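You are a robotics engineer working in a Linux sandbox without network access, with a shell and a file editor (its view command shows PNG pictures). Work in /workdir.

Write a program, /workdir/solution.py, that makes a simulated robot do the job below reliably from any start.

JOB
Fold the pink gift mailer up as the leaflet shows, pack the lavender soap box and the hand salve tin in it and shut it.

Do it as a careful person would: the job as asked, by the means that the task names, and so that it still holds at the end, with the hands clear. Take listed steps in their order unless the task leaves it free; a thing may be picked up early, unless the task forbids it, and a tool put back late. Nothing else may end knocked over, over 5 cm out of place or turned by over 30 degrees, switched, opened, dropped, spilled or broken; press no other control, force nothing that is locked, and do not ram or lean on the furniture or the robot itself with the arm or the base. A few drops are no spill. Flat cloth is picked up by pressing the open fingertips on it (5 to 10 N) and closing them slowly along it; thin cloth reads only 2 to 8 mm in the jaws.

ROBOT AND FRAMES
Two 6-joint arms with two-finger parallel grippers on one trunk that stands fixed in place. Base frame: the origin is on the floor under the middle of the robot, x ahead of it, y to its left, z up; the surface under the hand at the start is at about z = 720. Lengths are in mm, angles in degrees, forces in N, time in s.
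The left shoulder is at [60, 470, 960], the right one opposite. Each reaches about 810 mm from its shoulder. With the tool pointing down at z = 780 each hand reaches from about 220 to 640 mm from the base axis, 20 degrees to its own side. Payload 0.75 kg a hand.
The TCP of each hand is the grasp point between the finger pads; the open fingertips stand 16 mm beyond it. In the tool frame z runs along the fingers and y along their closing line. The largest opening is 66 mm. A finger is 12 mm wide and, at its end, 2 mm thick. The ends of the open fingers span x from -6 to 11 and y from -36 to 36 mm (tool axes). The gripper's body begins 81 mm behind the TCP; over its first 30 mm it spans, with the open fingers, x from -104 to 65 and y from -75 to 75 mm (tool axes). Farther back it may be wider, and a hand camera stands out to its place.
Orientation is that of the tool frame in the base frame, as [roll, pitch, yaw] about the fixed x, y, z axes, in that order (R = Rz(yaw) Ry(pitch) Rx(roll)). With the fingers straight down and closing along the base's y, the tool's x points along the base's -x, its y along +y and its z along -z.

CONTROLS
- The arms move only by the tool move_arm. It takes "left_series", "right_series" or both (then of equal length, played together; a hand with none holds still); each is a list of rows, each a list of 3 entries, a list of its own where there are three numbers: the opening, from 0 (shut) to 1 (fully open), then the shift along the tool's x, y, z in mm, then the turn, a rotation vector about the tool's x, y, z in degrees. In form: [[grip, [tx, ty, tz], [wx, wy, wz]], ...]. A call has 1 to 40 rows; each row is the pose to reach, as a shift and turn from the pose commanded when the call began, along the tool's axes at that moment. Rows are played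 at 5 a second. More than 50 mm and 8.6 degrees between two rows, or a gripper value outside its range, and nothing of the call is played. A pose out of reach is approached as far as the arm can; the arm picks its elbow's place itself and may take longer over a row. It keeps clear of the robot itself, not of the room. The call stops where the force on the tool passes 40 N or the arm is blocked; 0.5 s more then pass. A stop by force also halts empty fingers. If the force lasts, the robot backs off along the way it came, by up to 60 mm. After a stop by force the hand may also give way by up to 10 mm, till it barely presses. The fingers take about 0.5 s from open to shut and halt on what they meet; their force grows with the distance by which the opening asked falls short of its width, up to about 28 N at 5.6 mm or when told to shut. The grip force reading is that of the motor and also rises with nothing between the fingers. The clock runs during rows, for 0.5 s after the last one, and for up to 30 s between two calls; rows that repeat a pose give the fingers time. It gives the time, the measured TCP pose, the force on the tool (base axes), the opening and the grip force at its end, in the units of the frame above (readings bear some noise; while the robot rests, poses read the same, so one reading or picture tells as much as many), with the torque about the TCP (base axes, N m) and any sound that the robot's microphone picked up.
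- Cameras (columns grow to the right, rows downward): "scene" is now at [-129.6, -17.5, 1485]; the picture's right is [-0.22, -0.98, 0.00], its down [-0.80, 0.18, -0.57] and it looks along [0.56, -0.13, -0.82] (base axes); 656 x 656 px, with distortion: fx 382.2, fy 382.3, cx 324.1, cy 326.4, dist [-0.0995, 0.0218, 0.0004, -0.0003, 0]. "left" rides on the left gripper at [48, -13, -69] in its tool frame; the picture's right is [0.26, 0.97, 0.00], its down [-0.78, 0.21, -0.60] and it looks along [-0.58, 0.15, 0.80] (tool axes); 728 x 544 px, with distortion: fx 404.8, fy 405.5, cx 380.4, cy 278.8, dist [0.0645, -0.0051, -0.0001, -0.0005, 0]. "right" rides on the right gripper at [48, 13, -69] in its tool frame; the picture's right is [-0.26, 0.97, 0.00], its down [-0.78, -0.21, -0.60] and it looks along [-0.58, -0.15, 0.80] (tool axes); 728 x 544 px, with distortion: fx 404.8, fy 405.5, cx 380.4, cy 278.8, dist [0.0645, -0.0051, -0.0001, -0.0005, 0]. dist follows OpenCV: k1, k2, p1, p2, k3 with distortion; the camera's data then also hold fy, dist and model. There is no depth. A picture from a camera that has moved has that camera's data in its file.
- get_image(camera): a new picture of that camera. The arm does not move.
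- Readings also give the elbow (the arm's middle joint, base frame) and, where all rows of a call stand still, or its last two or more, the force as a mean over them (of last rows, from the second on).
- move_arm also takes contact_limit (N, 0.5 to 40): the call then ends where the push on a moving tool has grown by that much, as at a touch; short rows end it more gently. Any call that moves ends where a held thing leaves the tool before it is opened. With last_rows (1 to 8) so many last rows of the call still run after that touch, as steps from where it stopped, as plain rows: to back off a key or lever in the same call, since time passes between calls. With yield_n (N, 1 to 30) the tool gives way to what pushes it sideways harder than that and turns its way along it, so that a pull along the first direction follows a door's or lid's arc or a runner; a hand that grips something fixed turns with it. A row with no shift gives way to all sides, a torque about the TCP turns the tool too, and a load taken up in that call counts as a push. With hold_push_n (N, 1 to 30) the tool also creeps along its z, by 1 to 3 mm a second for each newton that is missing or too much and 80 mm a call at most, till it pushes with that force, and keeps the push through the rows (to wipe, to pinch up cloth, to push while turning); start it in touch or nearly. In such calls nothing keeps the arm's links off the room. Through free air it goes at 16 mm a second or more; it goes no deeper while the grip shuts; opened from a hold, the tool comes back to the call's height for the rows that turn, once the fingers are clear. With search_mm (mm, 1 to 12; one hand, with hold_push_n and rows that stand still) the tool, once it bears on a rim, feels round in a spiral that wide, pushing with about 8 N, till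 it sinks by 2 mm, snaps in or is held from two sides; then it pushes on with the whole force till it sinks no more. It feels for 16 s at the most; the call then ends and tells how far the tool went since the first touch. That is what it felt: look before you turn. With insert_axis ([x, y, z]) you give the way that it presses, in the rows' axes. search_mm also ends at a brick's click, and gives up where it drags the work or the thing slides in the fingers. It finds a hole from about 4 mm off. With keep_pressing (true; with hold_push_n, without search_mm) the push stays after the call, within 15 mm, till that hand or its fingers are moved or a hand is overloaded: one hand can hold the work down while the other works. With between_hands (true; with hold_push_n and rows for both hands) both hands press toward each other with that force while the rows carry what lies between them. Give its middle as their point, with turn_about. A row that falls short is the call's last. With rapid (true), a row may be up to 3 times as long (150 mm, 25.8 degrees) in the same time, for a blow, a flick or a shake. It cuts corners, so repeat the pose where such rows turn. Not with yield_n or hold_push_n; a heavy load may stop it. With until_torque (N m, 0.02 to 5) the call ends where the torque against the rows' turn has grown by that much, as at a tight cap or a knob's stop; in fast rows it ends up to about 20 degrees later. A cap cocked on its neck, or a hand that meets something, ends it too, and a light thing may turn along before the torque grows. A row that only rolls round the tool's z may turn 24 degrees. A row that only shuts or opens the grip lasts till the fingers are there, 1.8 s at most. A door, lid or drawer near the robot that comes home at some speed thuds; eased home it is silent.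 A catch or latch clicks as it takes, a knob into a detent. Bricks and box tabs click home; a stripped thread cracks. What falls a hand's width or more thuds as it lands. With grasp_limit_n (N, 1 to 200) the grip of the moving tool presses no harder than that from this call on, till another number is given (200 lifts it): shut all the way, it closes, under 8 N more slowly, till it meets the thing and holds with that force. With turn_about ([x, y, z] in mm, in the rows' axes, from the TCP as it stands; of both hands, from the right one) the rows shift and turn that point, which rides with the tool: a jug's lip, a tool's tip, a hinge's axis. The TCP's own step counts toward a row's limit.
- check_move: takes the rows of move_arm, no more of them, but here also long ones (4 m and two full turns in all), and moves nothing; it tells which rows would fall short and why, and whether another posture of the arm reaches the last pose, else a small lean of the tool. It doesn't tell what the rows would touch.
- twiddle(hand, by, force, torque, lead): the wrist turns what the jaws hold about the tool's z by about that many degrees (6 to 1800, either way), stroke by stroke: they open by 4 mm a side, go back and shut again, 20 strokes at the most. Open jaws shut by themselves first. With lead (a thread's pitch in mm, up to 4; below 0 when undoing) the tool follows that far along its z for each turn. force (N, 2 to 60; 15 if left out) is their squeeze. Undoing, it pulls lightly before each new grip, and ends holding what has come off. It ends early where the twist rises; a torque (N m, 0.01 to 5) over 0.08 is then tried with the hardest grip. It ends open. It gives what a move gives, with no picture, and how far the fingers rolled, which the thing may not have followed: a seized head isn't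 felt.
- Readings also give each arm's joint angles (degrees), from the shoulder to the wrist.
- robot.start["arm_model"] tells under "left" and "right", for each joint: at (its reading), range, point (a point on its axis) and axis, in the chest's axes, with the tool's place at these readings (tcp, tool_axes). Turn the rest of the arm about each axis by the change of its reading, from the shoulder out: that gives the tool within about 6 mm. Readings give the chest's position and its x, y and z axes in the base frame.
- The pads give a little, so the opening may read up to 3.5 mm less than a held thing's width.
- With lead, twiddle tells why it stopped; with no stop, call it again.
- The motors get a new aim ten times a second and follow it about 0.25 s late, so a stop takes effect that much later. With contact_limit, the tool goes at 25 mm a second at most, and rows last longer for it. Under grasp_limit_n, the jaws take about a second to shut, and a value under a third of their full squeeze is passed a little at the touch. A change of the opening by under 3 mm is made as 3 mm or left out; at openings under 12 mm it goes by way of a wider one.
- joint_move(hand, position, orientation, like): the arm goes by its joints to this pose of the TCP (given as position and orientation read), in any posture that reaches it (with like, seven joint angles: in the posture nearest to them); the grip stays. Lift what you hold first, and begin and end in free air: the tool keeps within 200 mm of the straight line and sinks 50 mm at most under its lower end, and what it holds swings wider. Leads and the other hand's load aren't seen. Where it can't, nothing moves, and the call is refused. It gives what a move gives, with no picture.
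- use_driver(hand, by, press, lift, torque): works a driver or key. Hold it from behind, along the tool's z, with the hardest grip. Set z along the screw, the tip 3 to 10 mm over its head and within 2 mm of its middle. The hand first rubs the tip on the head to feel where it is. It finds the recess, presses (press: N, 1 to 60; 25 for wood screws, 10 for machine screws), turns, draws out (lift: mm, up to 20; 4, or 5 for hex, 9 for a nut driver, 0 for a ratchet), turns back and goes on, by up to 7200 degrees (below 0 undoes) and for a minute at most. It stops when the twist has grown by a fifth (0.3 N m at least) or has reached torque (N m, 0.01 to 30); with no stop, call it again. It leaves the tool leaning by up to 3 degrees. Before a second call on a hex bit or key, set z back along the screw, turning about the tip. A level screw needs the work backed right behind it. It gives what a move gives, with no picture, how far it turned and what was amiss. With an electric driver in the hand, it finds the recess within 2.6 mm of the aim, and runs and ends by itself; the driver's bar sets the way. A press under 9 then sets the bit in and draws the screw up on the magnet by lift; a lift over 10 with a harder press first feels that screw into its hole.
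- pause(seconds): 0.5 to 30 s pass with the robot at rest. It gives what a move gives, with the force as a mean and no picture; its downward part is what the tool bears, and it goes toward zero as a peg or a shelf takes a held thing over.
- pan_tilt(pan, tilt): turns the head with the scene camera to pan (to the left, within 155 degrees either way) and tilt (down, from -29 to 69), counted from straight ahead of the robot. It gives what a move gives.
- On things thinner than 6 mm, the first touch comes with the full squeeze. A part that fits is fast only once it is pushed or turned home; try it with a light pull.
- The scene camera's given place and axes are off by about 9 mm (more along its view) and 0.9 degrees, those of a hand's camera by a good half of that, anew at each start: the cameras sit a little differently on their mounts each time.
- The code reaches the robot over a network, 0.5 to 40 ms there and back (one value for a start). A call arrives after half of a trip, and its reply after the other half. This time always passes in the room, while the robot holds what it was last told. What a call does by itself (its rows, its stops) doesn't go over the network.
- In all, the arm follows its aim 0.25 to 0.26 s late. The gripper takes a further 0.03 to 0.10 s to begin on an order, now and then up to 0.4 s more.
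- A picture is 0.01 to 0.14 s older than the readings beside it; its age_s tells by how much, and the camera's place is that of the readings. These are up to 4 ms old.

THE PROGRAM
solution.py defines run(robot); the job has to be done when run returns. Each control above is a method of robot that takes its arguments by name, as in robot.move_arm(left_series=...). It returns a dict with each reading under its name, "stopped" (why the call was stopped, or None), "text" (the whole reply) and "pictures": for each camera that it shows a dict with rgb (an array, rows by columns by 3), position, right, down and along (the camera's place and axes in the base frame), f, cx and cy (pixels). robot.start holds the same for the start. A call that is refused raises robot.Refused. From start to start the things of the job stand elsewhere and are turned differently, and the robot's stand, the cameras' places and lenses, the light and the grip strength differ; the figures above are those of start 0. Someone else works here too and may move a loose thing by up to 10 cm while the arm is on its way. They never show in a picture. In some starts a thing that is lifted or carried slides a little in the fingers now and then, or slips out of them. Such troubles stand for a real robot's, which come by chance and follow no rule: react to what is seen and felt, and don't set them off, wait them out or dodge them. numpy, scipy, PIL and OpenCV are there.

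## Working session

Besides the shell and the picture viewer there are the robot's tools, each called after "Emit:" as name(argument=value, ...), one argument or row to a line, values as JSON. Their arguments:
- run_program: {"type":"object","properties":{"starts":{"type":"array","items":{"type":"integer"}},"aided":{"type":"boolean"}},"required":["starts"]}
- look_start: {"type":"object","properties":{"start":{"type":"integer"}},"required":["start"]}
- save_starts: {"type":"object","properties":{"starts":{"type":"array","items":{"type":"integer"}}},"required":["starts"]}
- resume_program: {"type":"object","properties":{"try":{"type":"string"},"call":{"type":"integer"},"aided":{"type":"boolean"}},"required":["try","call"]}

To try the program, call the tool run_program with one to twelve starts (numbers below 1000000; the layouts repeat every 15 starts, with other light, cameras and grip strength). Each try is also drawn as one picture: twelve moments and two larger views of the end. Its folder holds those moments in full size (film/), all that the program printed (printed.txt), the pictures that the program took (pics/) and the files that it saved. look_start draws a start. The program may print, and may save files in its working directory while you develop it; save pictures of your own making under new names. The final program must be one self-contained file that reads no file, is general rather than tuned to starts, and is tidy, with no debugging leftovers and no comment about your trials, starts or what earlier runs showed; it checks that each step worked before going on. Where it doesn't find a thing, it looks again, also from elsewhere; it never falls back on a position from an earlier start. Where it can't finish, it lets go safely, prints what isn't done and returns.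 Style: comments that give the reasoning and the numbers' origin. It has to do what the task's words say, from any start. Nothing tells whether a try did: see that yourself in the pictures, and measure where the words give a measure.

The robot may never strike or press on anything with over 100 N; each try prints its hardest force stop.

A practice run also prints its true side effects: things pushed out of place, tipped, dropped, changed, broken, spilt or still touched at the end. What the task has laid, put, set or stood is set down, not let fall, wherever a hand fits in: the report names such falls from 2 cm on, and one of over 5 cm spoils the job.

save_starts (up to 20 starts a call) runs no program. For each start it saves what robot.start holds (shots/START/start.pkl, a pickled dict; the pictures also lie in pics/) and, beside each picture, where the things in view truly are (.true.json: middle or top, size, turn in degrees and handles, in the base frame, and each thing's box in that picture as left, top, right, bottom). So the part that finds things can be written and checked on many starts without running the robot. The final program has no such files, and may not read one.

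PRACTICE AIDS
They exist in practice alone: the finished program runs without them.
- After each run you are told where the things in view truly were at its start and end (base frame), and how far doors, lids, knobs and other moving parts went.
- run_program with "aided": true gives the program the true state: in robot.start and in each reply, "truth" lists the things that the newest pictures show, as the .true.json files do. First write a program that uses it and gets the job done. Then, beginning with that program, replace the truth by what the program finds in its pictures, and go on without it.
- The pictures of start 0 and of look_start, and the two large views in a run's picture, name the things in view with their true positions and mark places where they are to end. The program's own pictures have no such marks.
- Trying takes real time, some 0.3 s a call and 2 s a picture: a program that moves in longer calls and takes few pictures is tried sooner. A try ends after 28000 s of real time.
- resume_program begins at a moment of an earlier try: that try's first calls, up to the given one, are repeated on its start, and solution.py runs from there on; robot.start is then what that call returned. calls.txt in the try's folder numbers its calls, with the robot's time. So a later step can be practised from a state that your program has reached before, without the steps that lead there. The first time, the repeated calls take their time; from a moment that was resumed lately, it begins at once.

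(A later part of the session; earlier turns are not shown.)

View /workdir/pics/all.png

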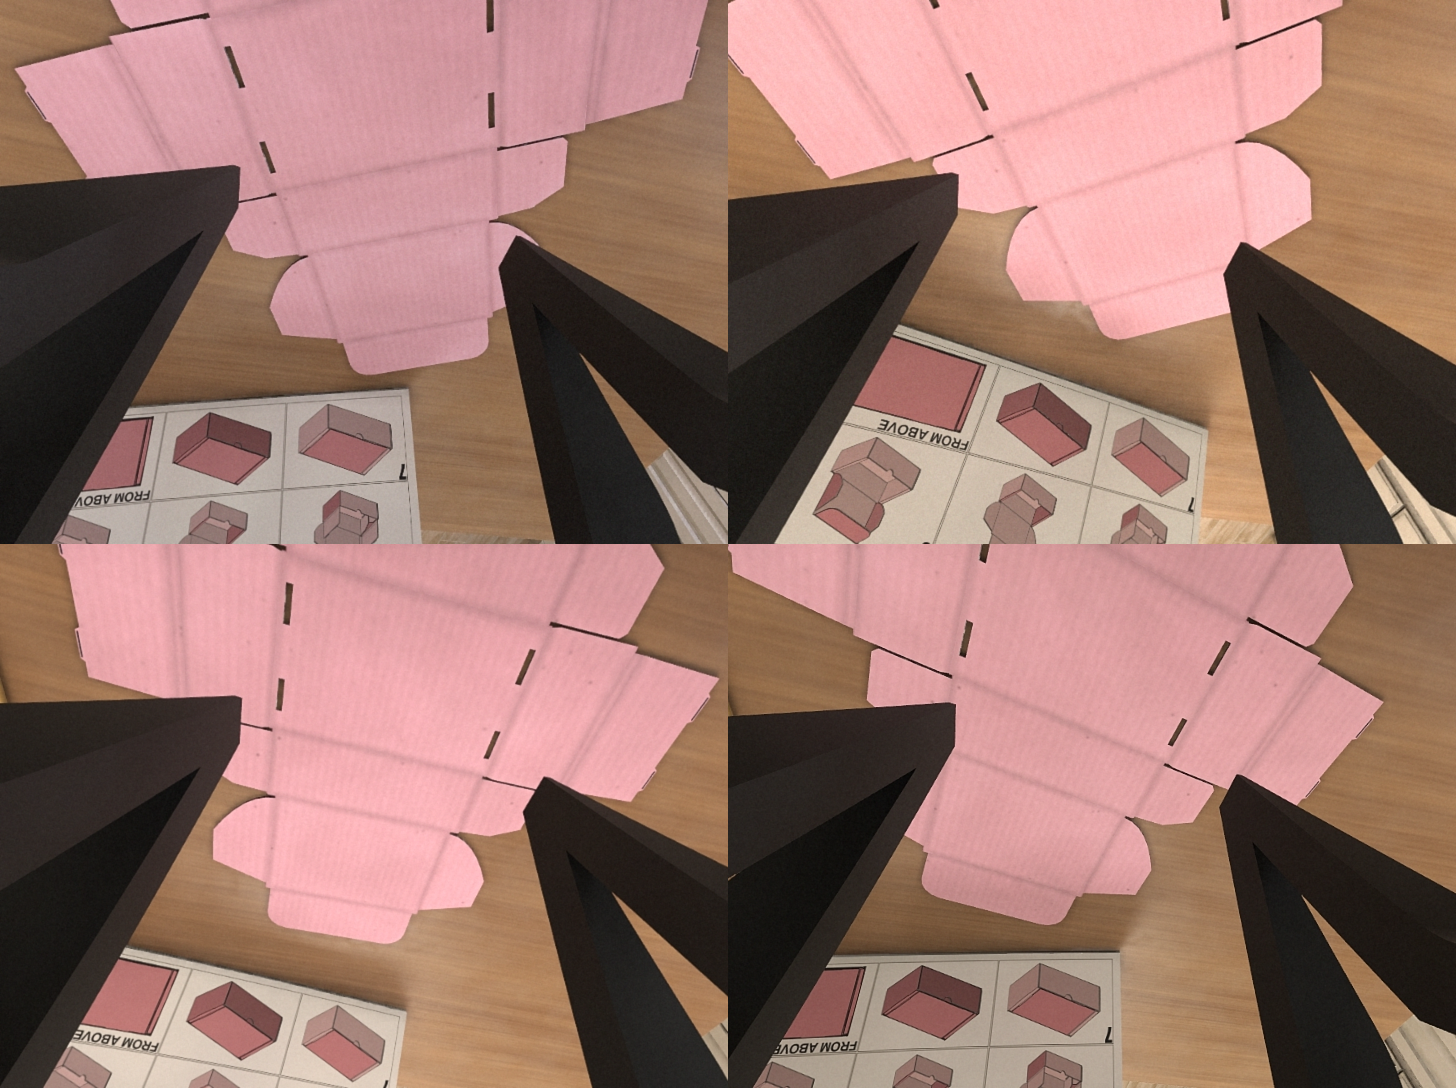

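```bash
mkdir -p /workdir/dev && cd /workdir && cat > dev/base.py <<'EOF'
import numpy as np, cv2, pickle, time
from scipy.spatial.transform import Rotation as Rot
np.set_printoptions(precision=1, suppress=True, linewidth=200)
def rpy(a): return Rot.from_euler('xyz', a, degrees=True).as_matrix()
def rv(v): return Rot.from_rotvec(np.asarray(v,float), degrees=True).as_matrix()
def vr(R): return Rot.from_matrix(R).as_rotvec(degrees=True)
def unit(v): v=np.asarray(v,float); return v/np.linalg.norm(v)
def frame(z,y):
    z=unit(z); y=np.asarray(y,float); y=unit(y-z*(y@z)); return np.column_stack([np.cross(y,z),y,z])
DOWN=frame([0,0,-1],[0,1,0])
class Bot:
    def __init__(s,robot):
        s.r=robot; s.last=robot.start; s.n=0; s.log=[]
        s.cmd={h:s.meas(h) for h in ('left','right')}
        s.grip={h:1.0 for h in s.cmd}
    def meas(s,h): return np.array(s.last[h+'_position'],float), rpy(s.last[h+'_orientation'])
    def rows(s,h,way):
        p0,R0=s.cmd[h]
        return [[float(g),[float(x) for x in R0.T@(p-p0)],[float(x) for x in vr(R0.T@R)]] for p,R,g in way]
    def play(s,ways,**kw):
        n=len(next(iter(ways.values())))
        for i in range(0,n,40):
            a={h+'_series':s.rows(h,w[i:i+40]) for h,w in ways.items()}
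            s.last=s.r.move_arm(**a,**kw); s.n+=1
            for h,w in ways.items():
                p,R,g=w[i:i+40][-1]; s.cmd[h]=(np.array(p,float),R); s.grip[h]=g
            if s.last['stopped']:
                print('STOPPED',s.last['stopped'])
                for h in ways: s.cmd[h]=s.meas(h)
                break
        s.log.append({k:v for k,v in s.last.items() if k!='pictures'}|{'cmd':dict(s.cmd)})
        return s.last
    def go(s,step=35,turn=7,n=1,kw={},**t):
        for h,v in t.items():
            p0,R0=s.cmd[h]; n=max(n,int(np.ceil(np.linalg.norm(np.array(v[0])-p0)/step)),int(np.ceil(np.linalg.norm(vr(R0.T@v[1]))/turn)))
        ways={}
        for h,v in t.items():
            p0,R0=s.cmd[h]; w=vr(R0.T@v[1]); g=v[2] if len(v)>2 else s.grip[h]
            ways[h]=[(p0+(np.array(v[0],float)-p0)*k/n,R0@rv(w*k/n),g) for k in range(1,n+1)]
        return s.play(ways,**kw)
    def show(s,h,tag=''):
        p,R=s.meas(h); c,Rc=s.cmd[h]
        print(tag,h,'t',s.last['time'],'p',p,'dp',p-c,'dR',vr(R@Rc.T),'F',np.array(s.last[h+'_wrist_force']),'w',s.last[h+'_gripper_width'],'q',np.array(s.last[h+'_joint angles']))
    def pic(s,cam,name=None):
        r=s.r.get_image(camera=cam); s.n+=1
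        if name:
            pickle.dump(r,open(name+'.pkl','wb'))
        return r
EOF
cat > dev/e1.py <<'EOF'
def run(robot):
    import os
    print(os.getcwd(), os.listdir('.'))
    b=Bot(robot)
    print(robot.start.keys())
    r=b.go(left=([420,0,1000],frame([1,0,-0.9],[0,-1,0])@rv([0,0,180])),right=([330,-400,1000],DOWN)); print(r['text']); print(r.keys(), list(r.get('pictures',{})))
    b.show('left');b.show('right')
    r=b.go(left=([560,60,960],frame([1,0,0.0],[0,1,0])))
    b.show('left')
    r=b.pic('left'); print(r['text'],r.keys())
    b.go(left=([560,-20,900],frame([1,0,0.0],[0,1,0])))
    b.pic('left')
    b.go(left=([420,0,1000],frame([0.6,0,-0.8],[0,1,0])))
    b.pic('left')
    b.go(left=([330,330,950],DOWN))
    b.pic('scene')
EOF
cat dev/base.py dev/e1.py > solution.py
```

```text
(no output)
```

Emit:
run_program(
  starts=[12],
  aided=true,
)

```text
start 12: the program ran to its end; ended at 10 s after 9 calls; force stops 0; side effects: none; picture: runs/003_start12/film.png
truly, at the start (base frame, mm): pink gift mailer middle [321.0, -16.0, 721.0], turned -89.0 degrees; lavender soap box middle [329.0, -363.0, 733.0], turned -86.0 degrees; pink gift mailer inside top [325.0, -16.0, 723.0], turned -89.0 degrees; hand salve tin middle [422.0, -363.0, 732.0], turned -90.0 degrees; pink gift mailer front wall middle [231.0, -18.0, 721.0], turned to 0.0 degrees (shut 90.0, open 0.0); pink gift mailer right front ear middle [233.0, -134.0, 721.0], turned to -0.0 degrees (shut 90.0, open 0.0); pink gift mailer right outer wall middle [322.0, -141.0, 721.0], turned to -0.0 degrees (shut 90.0, open 0.0); pink gift mailer back wall middle [411.0, -15.0, 721.0], turned to -0.0 degrees (shut 90.0, open 0.0); pink gift mailer left front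 ear middle [230.0, 99.0, 721.0], turned to -0.0 degrees (shut 90.0, open 0.0); pink gift mailer right wall top middle [323.0, -176.0, 721.0], turned to 0.0 degrees (shut 90.0, open 0.0); pink gift mailer left outer wall middle [319.0, 109.0, 721.0], turned to -0.0 degrees (shut 90.0, open 0.0); pink gift mailer right back ear middle [411.0, -131.0, 721.0], turned to 0.0 degrees (shut 90.0, open 0.0); outer shower door middle [168.0, -645.0, 944.0], slid to 0.0 (shut 0.0, open 580.0); bamboo gift tray middle [374.0, -363.0, 725.0], turned -90.0 degrees; pink gift mailer right inner wall middle [323.0, -210.0, 721.0], turned to 0.0 degrees (shut 90.0, open 0.0); pink gift mailer left wall top middle [319.0, 144.0, 721.0], turned to 0.0 degrees (shut 90.0, open 0.0)
truly, at the end (base frame, mm): pink gift mailer middle [321.0, -16.0, 721.0], turned -89.0 degrees; lavender soap box middle [329.0, -363.0, 733.0], turned -86.0 degrees; pink gift mailer inside top [325.0, -16.0, 723.0], turned -89.0 degrees; hand salve tin middle [422.0, -363.0, 732.0], turned -90.0 degrees; pink gift mailer left inner wall middle [318.0, 178.0, 721.0], turned to 0.0 degrees (shut 90.0, open 0.0); bamboo gift tray middle [374.0, -363.0, 725.0], turned -90.0 degrees; pink gift mailer left wall top middle [319.0, 144.0, 721.0], turned to 0.0 degrees (shut 90.0, open 0.0); outer shower door middle [168.0, -645.0, 944.0], slid to 0.0 (shut 0.0, open 580.0); pink gift mailer left outer wall middle [319.0, 109.0, 721.0], turned to -0.0 degrees (shut 90.0, open 0.0); pink gift mailer left back ear middle [408.0, 101.0, 721.0], turned to 0.0 degrees (shut 90.0, open 0.0); pink gift mailer right inner wall middle [323.0, -210.0, 721.0], turned to 0.0 degrees (shut 90.0, open 0.0); pink gift mailer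 left front ear middle [230.0, 99.0, 721.0], turned to -0.0 degrees (shut 90.0, open 0.0); pink gift mailer right wall top middle [323.0, -176.0, 721.0], turned to 0.0 degrees (shut 90.0, open 0.0); pink gift mailer left lid wing middle [499.0, 91.0, 721.0], turned to 0.0 degrees (shut 90.0, open 0.0); pink gift mailer right outer wall middle [322.0, -141.0, 721.0], turned to -0.0 degrees (shut 90.0, open 0.0); pink gift mailer right back ear middle [411.0, -131.0, 721.0], turned to 0.0 degrees (shut 90.0, open 0.0)
truly, parts that move: pink gift mailer front wall turns from 90 (shut) to 0 (open) degrees: 0 at the start, 0 to 0 on the way, 0 at the end; pink gift mailer right front ear turns from 90 (shut) to 0 (open) degrees: -0 at the start, -0 to -0 on the way, -0 at the end; pink gift mailer right outer wall turns from 90 (shut) to 0 (open) degrees: -0 at the start, -0 to -0 on the way, -0 at the end; pink gift mailer back wall turns from 90 (shut) to 0 (open) degrees: -0 at the start, -0 to -0 on the way, -0 at the end; pink gift mailer left front ear turns from 90 (shut) to 0 (open) degrees: -0 at the start, -0 to -0 on the way, -0 at the end; pink gift mailer right wall top turns from 90 (shut) to 0 (open) degrees: 0 at the start, 0 to 0 on the way, 0 at the end; pink gift mailer left outer wall turns from 90 (shut) to 0 (open) degrees: -0 at the start, -0 to -0 on the way, -0 at the end; pink gift mailer right back ear turns from 90 (shut) to 0 (open) degrees: 0 at the start, 0 to 0 on the way, 0 at the end
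/workdir/runs/003_start12 ['.link', 'solution.py', 'printed.txt', 'pics']
dict_keys(['stopped', 'text', 'time', 'left_position', 'left_orientation', 'left_wrist_force', 'left_wrist_torque', 'left_gripper_width', 'left_finger_force', 'left_joint angles', 'left_elbow', 'right_position', 'right_orientation', 'right_wrist_force', 'right_wrist_torque', 'right_gripper_width', 'right_finger_force', 'right_joint angles', 'right_elbow', 'chest position', 'chest axes', 'head pan, tilt', 'truth', 'pictures', 'arm_model'])
time: 2.0
left_position: [416.8, -1.3, 990.5]
left_orientation: [179.3, 47.1, 179.2]
left_wrist_force: [2.6, -6.2, 0.3]
left_wrist_torque: [0.03, 0.04, -0.04]
left_gripper_width: 66.0
left_finger_force: 0.1
left_joint angles: [65.9, 34.7, 0.0, 64.1, -46.8, 66.5, 79.2]
left_elbow: [150.1, 268.9, 1173.0]
right_position: [327.2, -398.8, 997.7]
right_orientation: [-179.9, -0.6, -179.7]
right_wrist_force: [-2.4, 0.2, -0.5]
right_wrist_torque: [0.01, 0.02, -0.03]
right_gripper_width: 66.0
right_finger_force: 0.0
right_joint angles: [14.9, -13.8, 0.0, 116.9, 0.1, 77.5, 14.6]
right_elbow: [47.0, -473.0, 1266.1]
left joints allow a turn about the tool's z of: [250.0, -90.0]
right joints allow a turn about the tool's z of: [160.0, -190.0]
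chest position: [0.1, 0.1, 959.9]
chest axes: [[1.0, 0.0, 0.0], [0.0, 1.0, 0.0], [0.0, 0.0, 1.0]]
head pan, tilt: [-28.1, 56.9]
dict_keys(['stopped', 'text', 'time', 'left_position', 'left_orientation', 'left_wrist_force', 'left_wrist_torque', 'left_gripper_width', 'left_finger_force', 'left_joint angles', 'left_elbow', 'right_position', 'right_orientation', 'right_wrist_force', 'right_wrist_torque', 'right_gripper_width', 'right_finger_force', 'right_joint angles', 'right_elbow', "left joints allow a turn about the tool's z of", "right joints allow a turn about the tool's z of", 'chest position', 'chest axes', 'head pan, tilt', 'truth', 'pictures']) []
 left t 2.0 p [416.8  -1.3 990.5] dp [-3.2 -1.3 -9.5] dR [ 0.5  0.9 -0.3] F [ 2.6 -6.2  0.3] w 66.0 q [ 65.9  34.7   0.   64.1 -46.8  66.5  79.2]
 right t 2.0 p [ 327.2 -398.8  997.7] dp [-2.8  1.2 -2.3] dR [-0.1  0.6  0.3] F [-2.4  0.2 -0.5] w 66.0 q [ 14.9 -13.8   0.  116.9   0.1  77.5  14.6]
 left t 3.7 p [558.8  62.4 959.9] dp [-1.2  2.4 -0.1] dR [-0.4  0.9  0.2] F [-3.   2.9  1.7] w 66.0 q [  53.8   45.5    0.    77.8 -110.8   60.   128.9]
taken dict_keys(['stopped', 'text', 'taken', 'truth', 'pictures'])
```

```bash
cd /workdir; ls -la runs/003_start12 runs/003_start12/*/; cat runs/003_start12/calls.txt | cut -c1-300
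```

```text
runs/003_start12:
total 912
drwxr-xr-x 4 agent agent   4096 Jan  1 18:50 .
drwxr-xr-x 4 agent agent   4096 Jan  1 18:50 ..
-rw-r--r-- 1 agent agent    157 Jan  1  1970 calls.txt
drwxr-xr-x 2 agent agent   4096 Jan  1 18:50 film
-rw-r--r-- 1 agent agent 901345 Jan  1  1970 film.png
drwxr-xr-x 2 agent agent   4096 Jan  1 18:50 pics
-rw-r--r-- 1 agent agent   2434 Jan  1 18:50 printed.txt
-rw-r--r-- 1 agent agent   3130 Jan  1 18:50 solution.py

runs/003_start12/film/:
total 2528
drwxr-xr-x 2 agent agent   4096 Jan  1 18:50 .
drwxr-xr-x 4 agent agent   4096 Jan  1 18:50 ..
-rw-r--r-- 1 agent agent 217715 Jan  1  1970 00_0s.png
-rw-r--r-- 1 agent agent 217715 Jan  1  1970 01_0s.png
-rw-r--r-- 1 agent agent 205560 Jan  1  1970 02_7s.png
-rw-r--r-- 1 agent agent 205560 Jan  1  1970 03_7s.png
-rw-r--r-- 1 agent agent 205560 Jan  1  1970 04_7s.png
-rw-r--r-- 1 agent agent 205560 Jan  1  1970 05_7s.png
-rw-r--r-- 1 agent agent 216333 Jan  1  1970 06_10s.png
-rw-r--r-- 1 agent agent 216333 Jan  1  1970 07_10s.png
-rw-r--r-- 1 agent agent 216333 Jan  1  1970 08_10s.png
-rw-r--r-- 1 agent agent 216333 Jan  1  1970 09_10s.png
-rw-r--r-- 1 agent agent 215989 Jan  1  1970 10_10s.png
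-rw-r--r-- 1 agent agent 215989 Jan  1  1970 11_10s.png

runs/003_start12/pics/:
total 4196
drwxr-xr-x 2 agent agent   4096 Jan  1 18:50 .
drwxr-xr-x 4 agent agent   4096 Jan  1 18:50 ..
-rw-r--r-- 1 agent agent    275 Jan  1  1970 000_left.json
-rw-r--r-- 1 agent agent 542233 Jan  1  1970 000_left.png
-rw-r--r-- 1 agent agent    277 Jan  1  1970 000_right.json
-rw-r--r-- 1 agent agent 566819 Jan  1  1970 000_right.png
-rw-r--r-- 1 agent agent    276 Jan  1  1970 000_scene.json
-rw-r--r-- 1 agent agent 738971 Jan  1  1970 000_scene.png
-rw-r--r-- 1 agent agent    275 Jan  1  1970 003_left.json
-rw-r--r-- 1 agent agent 542613 Jan  1  1970 003_left.png
-rw-r--r-- 1 agent agent    275 Jan  1  1970 005_left.json
-rw-r--r-- 1 agent agent 549784 Jan  1  1970 005_left.png
-rw-r--r-- 1 agent agent    277 Jan  1  1970 008_left.json
-rw-r--r-- 1 agent agent 565628 Jan  1  1970 008_left.png
-rw-r--r-- 1 agent agent    276 Jan  1  1970 010_scene.json
-rw-r--r-- 1 agent agent 736012 Jan  1  1970 010_scene.png
1 2.0 s move_arm
2 3.7 s move_arm
3 3.7 s get_image
4 4.8 s move_arm
5 4.8 s get_image
6 7.0 s move_arm
7 7.0 s get_image
8 9.5 s move_arm
9 9.5 s get_image
```

View /workdir/runs/003_start12/film.png

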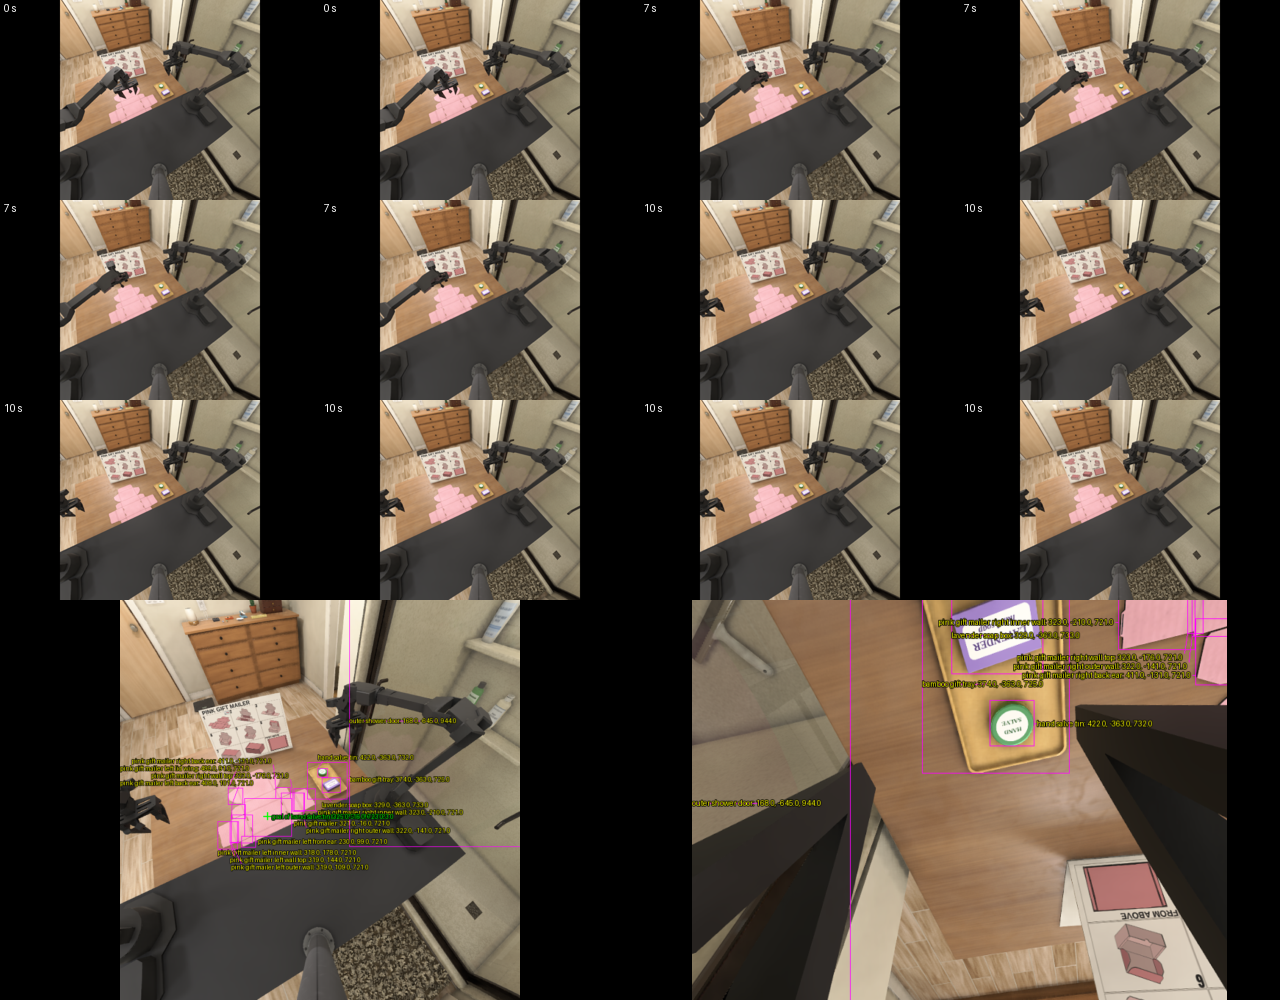

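```bash
cd /workdir; cat > dev/mont.py <<'EOF'
import sys
from PIL import Image, ImageDraw
def mont(files,cols=2,scale=1.0,out='/workdir/pics/m.png',rot=False,crop=None):
    ims=[Image.open(f).convert('RGB') for f in files]
    if crop: ims=[i.crop(crop) for i in ims]
    ims=[i.rotate(180) if rot else i for i in ims]
    ims=[i.resize((int(i.width*scale),int(i.height*scale)),Image.LANCZOS) for i in ims]
    w=max(i.width for i in ims);h=max(i.height for i in ims)
    W=Image.new('RGB',(cols*w,((len(ims)+cols-1)//cols)*h))
    for k,(i,f) in enumerate(zip(ims,files)):
        ImageDraw.Draw(i).text((3,3),f.split('/')[-1],fill=(255,255,0)); W.paste(i,((k%cols)*w,(k//cols)*h))
    W.save(out)
if __name__=='__main__':
    a=sys.argv[1:]; rot='-r' in a; a=[x for x in a if x!='-r']
    mont(a[2:],int(a[0]),float(a[1]),rot=rot)
EOF
python3 dev/mont.py -r 2 1.2 runs/003_start12/pics/00[358]_left.png
```

```text
(no output)
```

View /workdir/pics/m.png

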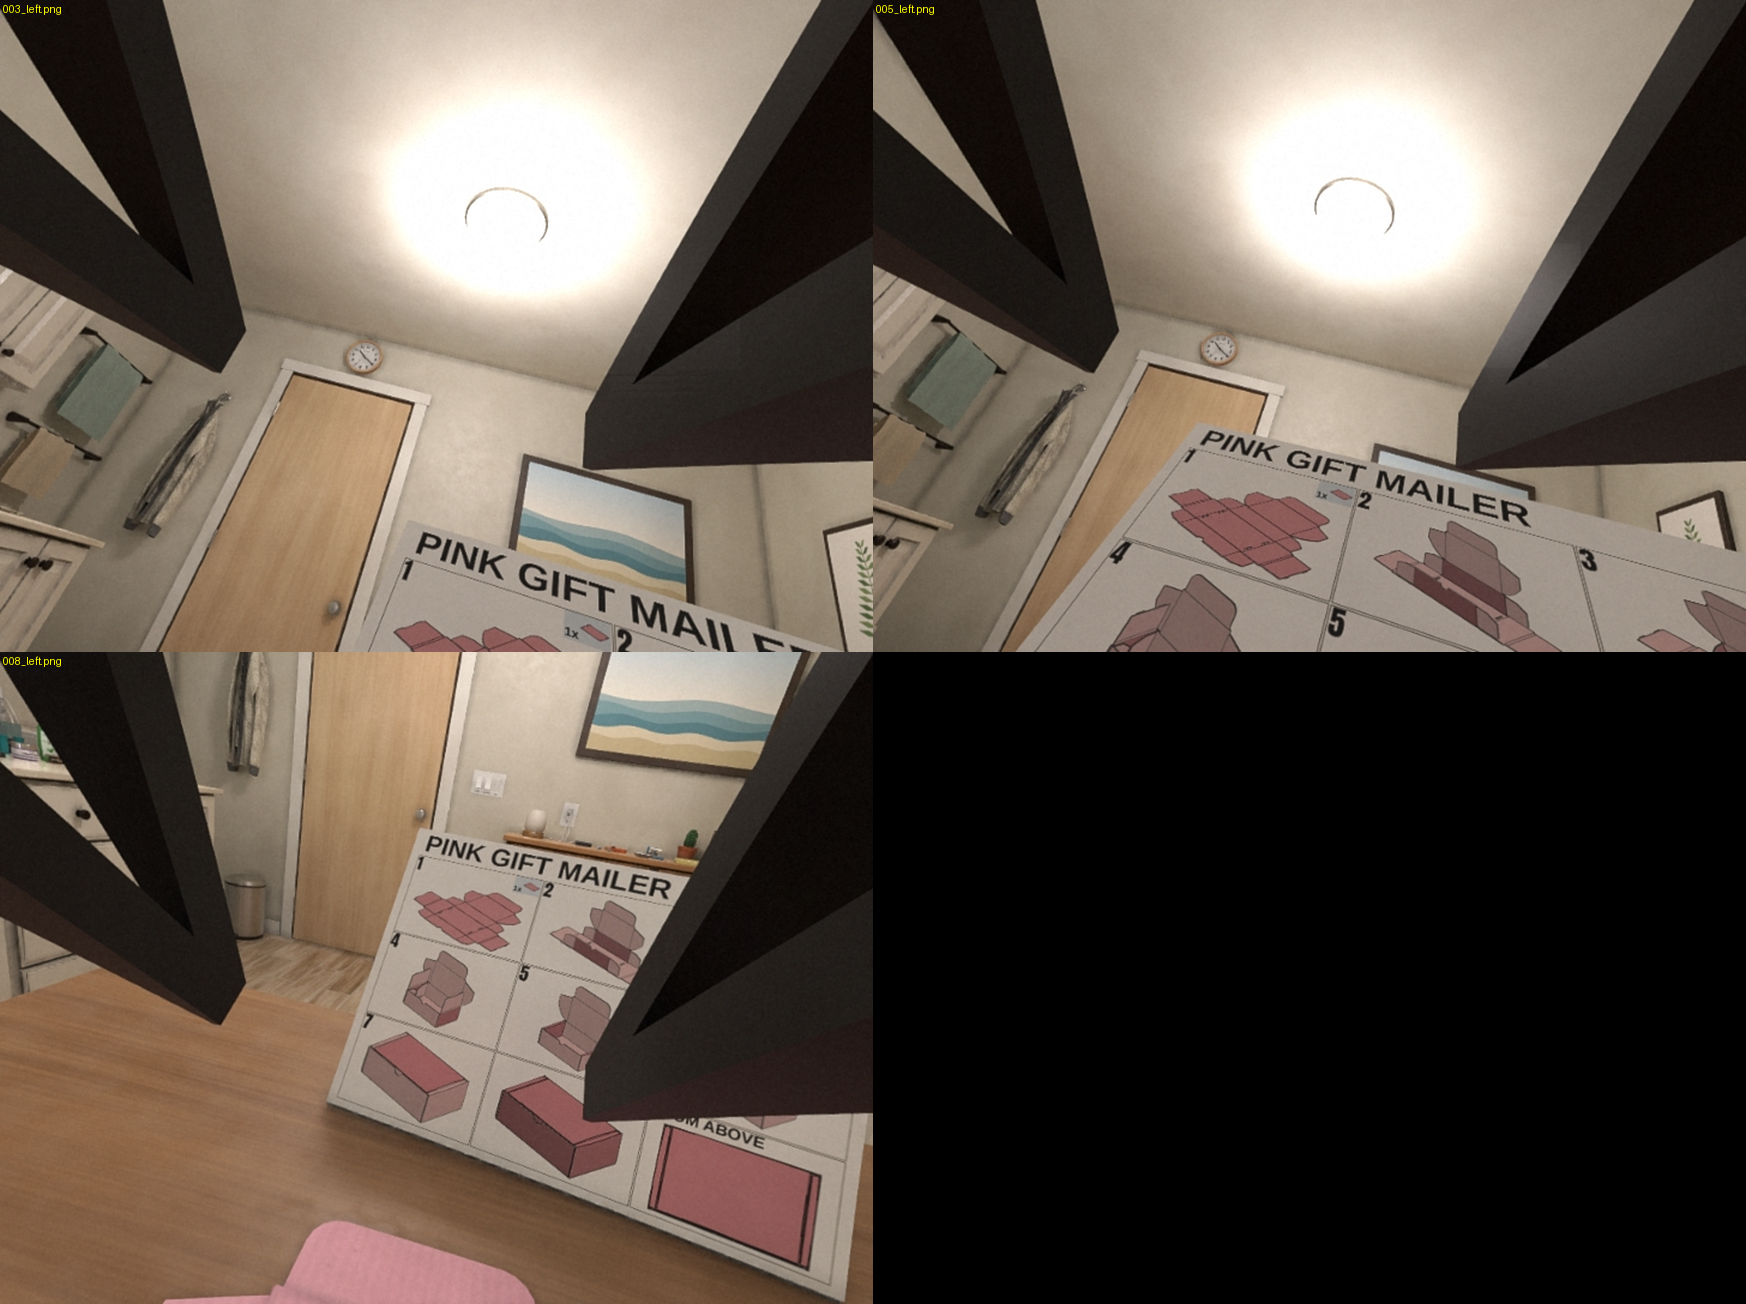

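```bash
cd /workdir; cat > dev/e1.py <<'EOF'
def run(robot):
    b=Bot(robot)
    b.go(left=([560,-10,900],frame([0.35,0,-0.92],[0,1,0])),right=([330,-400,1000],DOWN))
    b.pic('left')
    b.go(left=([600,-90,880],frame([0.3,0,-0.92],[0,1,0])))
    b.pic('left')
    b.go(left=([580,-60,850],frame([0.2,0,-0.92],[0,1,0])))
    b.pic('left')
    # blank from above
    T=frame([-0.58,0,-0.8],[0,1,0])
    for p in ([330,0,1000],[230,0,900],[450,0,900],[300,120,880],[300,-120,880]):
        b.go(left=(p,T)); b.pic('left'); b.show('left')
    # the right gripper seen from the left
    b.go(left=([380,100,900],DOWN@rv([0,0,0])))
    R=rv([0,0,-90])@DOWN
    b.go(left=([380,80,950],rv([-45,0,0])@R),right=([380,-180,900],DOWN))
    b.pic('left');b.show('left');b.show('right')
    b.go(right=([380,-180,900],rv([0,0,90])@DOWN))
    b.pic('left');b.show('right')
    b.go(right=([380,-180,900],rv([0,0,90])@DOWN,0),n=4)
    b.pic('left');b.show('right')
    b.go(right=([380,-180,900],rv([0,0,-90])@DOWN,0),n=4)
    b.pic('left');b.show('right');b.pic('right')
    b.go(right=([380,-80,950],DOWN,0),n=4)
    b.pic('left');b.show('right')
EOF
cat dev/base.py dev/e1.py > solution.py
```

```text
(no output)
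```

Emit:
run_program(
  starts=[12],
  aided=true,
)

```text
start 12: the program ran to its end; ended at 32 s after 28 calls; force stops 0; side effects: none; picture: runs/004_start12/film.png
truly, at the start (base frame, mm): pink gift mailer middle [321.0, -16.0, 721.0], turned -89.0 degrees; lavender soap box middle [329.0, -363.0, 733.0], turned -86.0 degrees; pink gift mailer inside top [325.0, -16.0, 723.0], turned -89.0 degrees; hand salve tin middle [422.0, -363.0, 732.0], turned -90.0 degrees; pink gift mailer front wall middle [231.0, -18.0, 721.0], turned to 0.0 degrees (shut 90.0, open 0.0); pink gift mailer right front ear middle [233.0, -134.0, 721.0], turned to -0.0 degrees (shut 90.0, open 0.0); pink gift mailer right outer wall middle [322.0, -141.0, 721.0], turned to -0.0 degrees (shut 90.0, open 0.0); pink gift mailer back wall middle [411.0, -15.0, 721.0], turned to -0.0 degrees (shut 90.0, open 0.0); pink gift mailer left front ear middle [230.0, 99.0, 721.0], turned to -0.0 degrees (shut 90.0, open 0.0); pink gift mailer right wall top middle [323.0, -176.0, 721.0], turned to 0.0 degrees (shut 90.0, open 0.0); pink gift mailer left outer wall middle [319.0, 109.0, 721.0], turned to -0.0 degrees (shut 90.0, open 0.0); pink gift mailer right back ear middle [411.0, -131.0, 721.0], turned to 0.0 degrees (shut 90.0, open 0.0); outer shower door middle [168.0, -645.0, 944.0], slid to 0.0 (shut 0.0, open 580.0); bamboo gift tray middle [374.0, -363.0, 725.0], turned -90.0 degrees; pink gift mailer right inner wall middle [323.0, -210.0, 721.0], turned to 0.0 degrees (shut 90.0, open 0.0); pink gift mailer left wall top middle [319.0, 144.0, 721.0], turned to 0.0 degrees (shut 90.0, open 0.0)
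truly, at the end (base frame, mm): pink gift mailer middle [321.0, -16.0, 721.0], turned -89.0 degrees; lavender soap box middle [329.0, -363.0, 733.0], turned -86.0 degrees; pink gift mailer inside top [325.0, -16.0, 723.0], turned -89.0 degrees; hand salve tin middle [422.0, -363.0, 732.0], turned -90.0 degrees; pink gift mailer right outer wall middle [322.0, -141.0, 721.0], turned to -0.0 degrees (shut 90.0, open 0.0); pink gift mailer right back ear middle [411.0, -131.0, 721.0], turned to 0.0 degrees (shut 90.0, open 0.0); pink gift mailer back wall middle [411.0, -15.0, 721.0], turned to -0.0 degrees (shut 90.0, open 0.0); pink gift mailer right wall top middle [323.0, -176.0, 721.0], turned to 0.0 degrees (shut 90.0, open 0.0); pink gift mailer right front ear middle [233.0, -134.0, 721.0], turned to -0.0 degrees (shut 90.0, open 0.0); pink gift mailer front wall middle [231.0, -18.0, 721.0], turned to 0.0 degrees (shut 90.0, open 0.0); pink gift mailer right inner wall middle [323.0, -210.0, 721.0], turned to 0.0 degrees (shut 90.0, open 0.0); pink gift mailer right lid wing middle [502.0, -119.0, 721.0], turned to 0.0 degrees (shut 90.0, open 0.0); pink gift mailer lid middle [500.0, -14.0, 721.0], turned to -0.0 degrees (shut 90.0, open 0.0); pink gift mailer left back ear middle [408.0, 101.0, 721.0], turned to 0.0 degrees (shut 90.0, open 0.0); pink gift mailer left outer wall middle [319.0, 109.0, 721.0], turned to -0.0 degrees (shut 90.0, open 0.0); pink gift mailer left front ear middle [230.0, 99.0, 721.0], turned to -0.0 degrees (shut 90.0, open 0.0)
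truly, parts that move: pink gift mailer front wall turns from 90 (shut) to 0 (open) degrees: 0 at the start, 0 to 0 on the way, 0 at the end; pink gift mailer right front ear turns from 90 (shut) to 0 (open) degrees: -0 at the start, -0 to -0 on the way, -0 at the end; pink gift mailer right outer wall turns from 90 (shut) to 0 (open) degrees: -0 at the start, -0 to -0 on the way, -0 at the end; pink gift mailer back wall turns from 90 (shut) to 0 (open) degrees: -0 at the start, -0 to -0 on the way, -0 at the end; pink gift mailer left front ear turns from 90 (shut) to 0 (open) degrees: -0 at the start, -0 to -0 on the way, -0 at the end; pink gift mailer right wall top turns from 90 (shut) to 0 (open) degrees: 0 at the start, 0 to 0 on the way, 0 at the end; pink gift mailer left outer wall turns from 90 (shut) to 0 (open) degrees: -0 at the start, -0 to -0 on the way, -0 at the end; pink gift mailer right back ear turns from 90 (shut) to 0 (open) degrees: 0 at the start, 0 to 0 on the way, 0 at the end
 left t 5.5 p [ 141.8   62.9 1112.6] dp [-188.2   62.9  112.6] dR [ 0.7 10.8 -0.1] F [ 2.2 -4.4  1. ] w 66.0 q [ 60.9  22.6   0.   60.7  44.8 116.1  74.6]
 left t 7.1 p [  23.    65.9 1034.3] dp [-207.    65.9  134.3] dR [ 1.4 10.6 -0. ] F [ 0.8 -4.9  0.2] w 66.0 q [75.2 13.7  0.  89.  44.3 92.7 71.5]
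 left t 9.0 p [234.8  70.7 996.5] dp [-215.2   70.7   96.5] dR [ 0.7 11.3  0.4] F [-2.6  3.3 -1.5] w 66.0 q [ 51.2  33.9   0.   64.5  37.7 111.1  56.3]
 left t 10.8 p [  87.6  187.9 1006.7] dp [-212.4   67.9  126.7] dR [ 0.4 10.9 -0.3] F [ 2.3 -1.7  0.1] w 66.0 q [ 58.6  -0.6   0.  113.6  38.4  95.2  52. ]
 left t 12.7 p [  87.3  -49.7 1004.2] dp [-212.7   70.3  124.2] dR [ 0.8 10.7  0.1] F [-2.5  6.1 -2.3] w 66.0 q [ 71.7  43.4   0.   45.7  45.2 104.3  78.4]
 left t 18.2 p [ 177.3  147.6 1061.9] dp [-202.7   67.6  111.9] dR [ 0.2 10.7 -0.2] F [ 0.6 -1.4  1.4] w 66.0 q [ 51.6 -23.    0.  124.1  42.3  53.6 -52.4]
 right t 18.2 p [ 359.1 -175.5  904.8] dp [-20.9   4.5   4.8] dR [-1.   0.8  0.1] F [-1.9 -2.2  0.3] w 66.0 q [44.6 18.2  0.  95.8 -0.1 67.3 44.5]
 right t 21.4 p [ 359.7 -173.5  904.3] dp [-20.3   6.5   4.3] dR [-0.9  0.7 -0.7] F [-1.4 -0.8  0.9] w 66.0 q [ 44.8  18.4   0.   95.6  -0.2  67.2 -44.5]
 right t 23.1 p [ 359.9 -173.8  904.4] dp [-20.1   6.2   4.4] dR [-1.   0.6 -0.4] F [-2.3 -2.1 -1.3] w 0.0 q [ 44.8  18.4   0.   95.5  -0.3  67.2 -44.7]
 right t 28.9 p [ 359.  -172.7  904.7] dp [-21.    7.3   4.7] dR [-0.9  0.8  0.4] F [-1.9 -1.8  0.6] w 0.0 q [ 44.9  18.4   0.   95.5  -0.1  67.3 134.5]
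 right t 32.0 p [361.5 -74.7 953. ] dp [-18.5   5.3   3. ] dR [-1.3  0.7 -0.7] F [-3.  -3.9 -1. ] w 0.0 q [52.8 30.7  0.  66.  -0.2 84.8 53.4]
```

```bash
cd /workdir; python3 dev/mont.py 3 0.8 runs/004_start12/pics/0[0-9][0-9]_left.png
```

```text
(no output)
```

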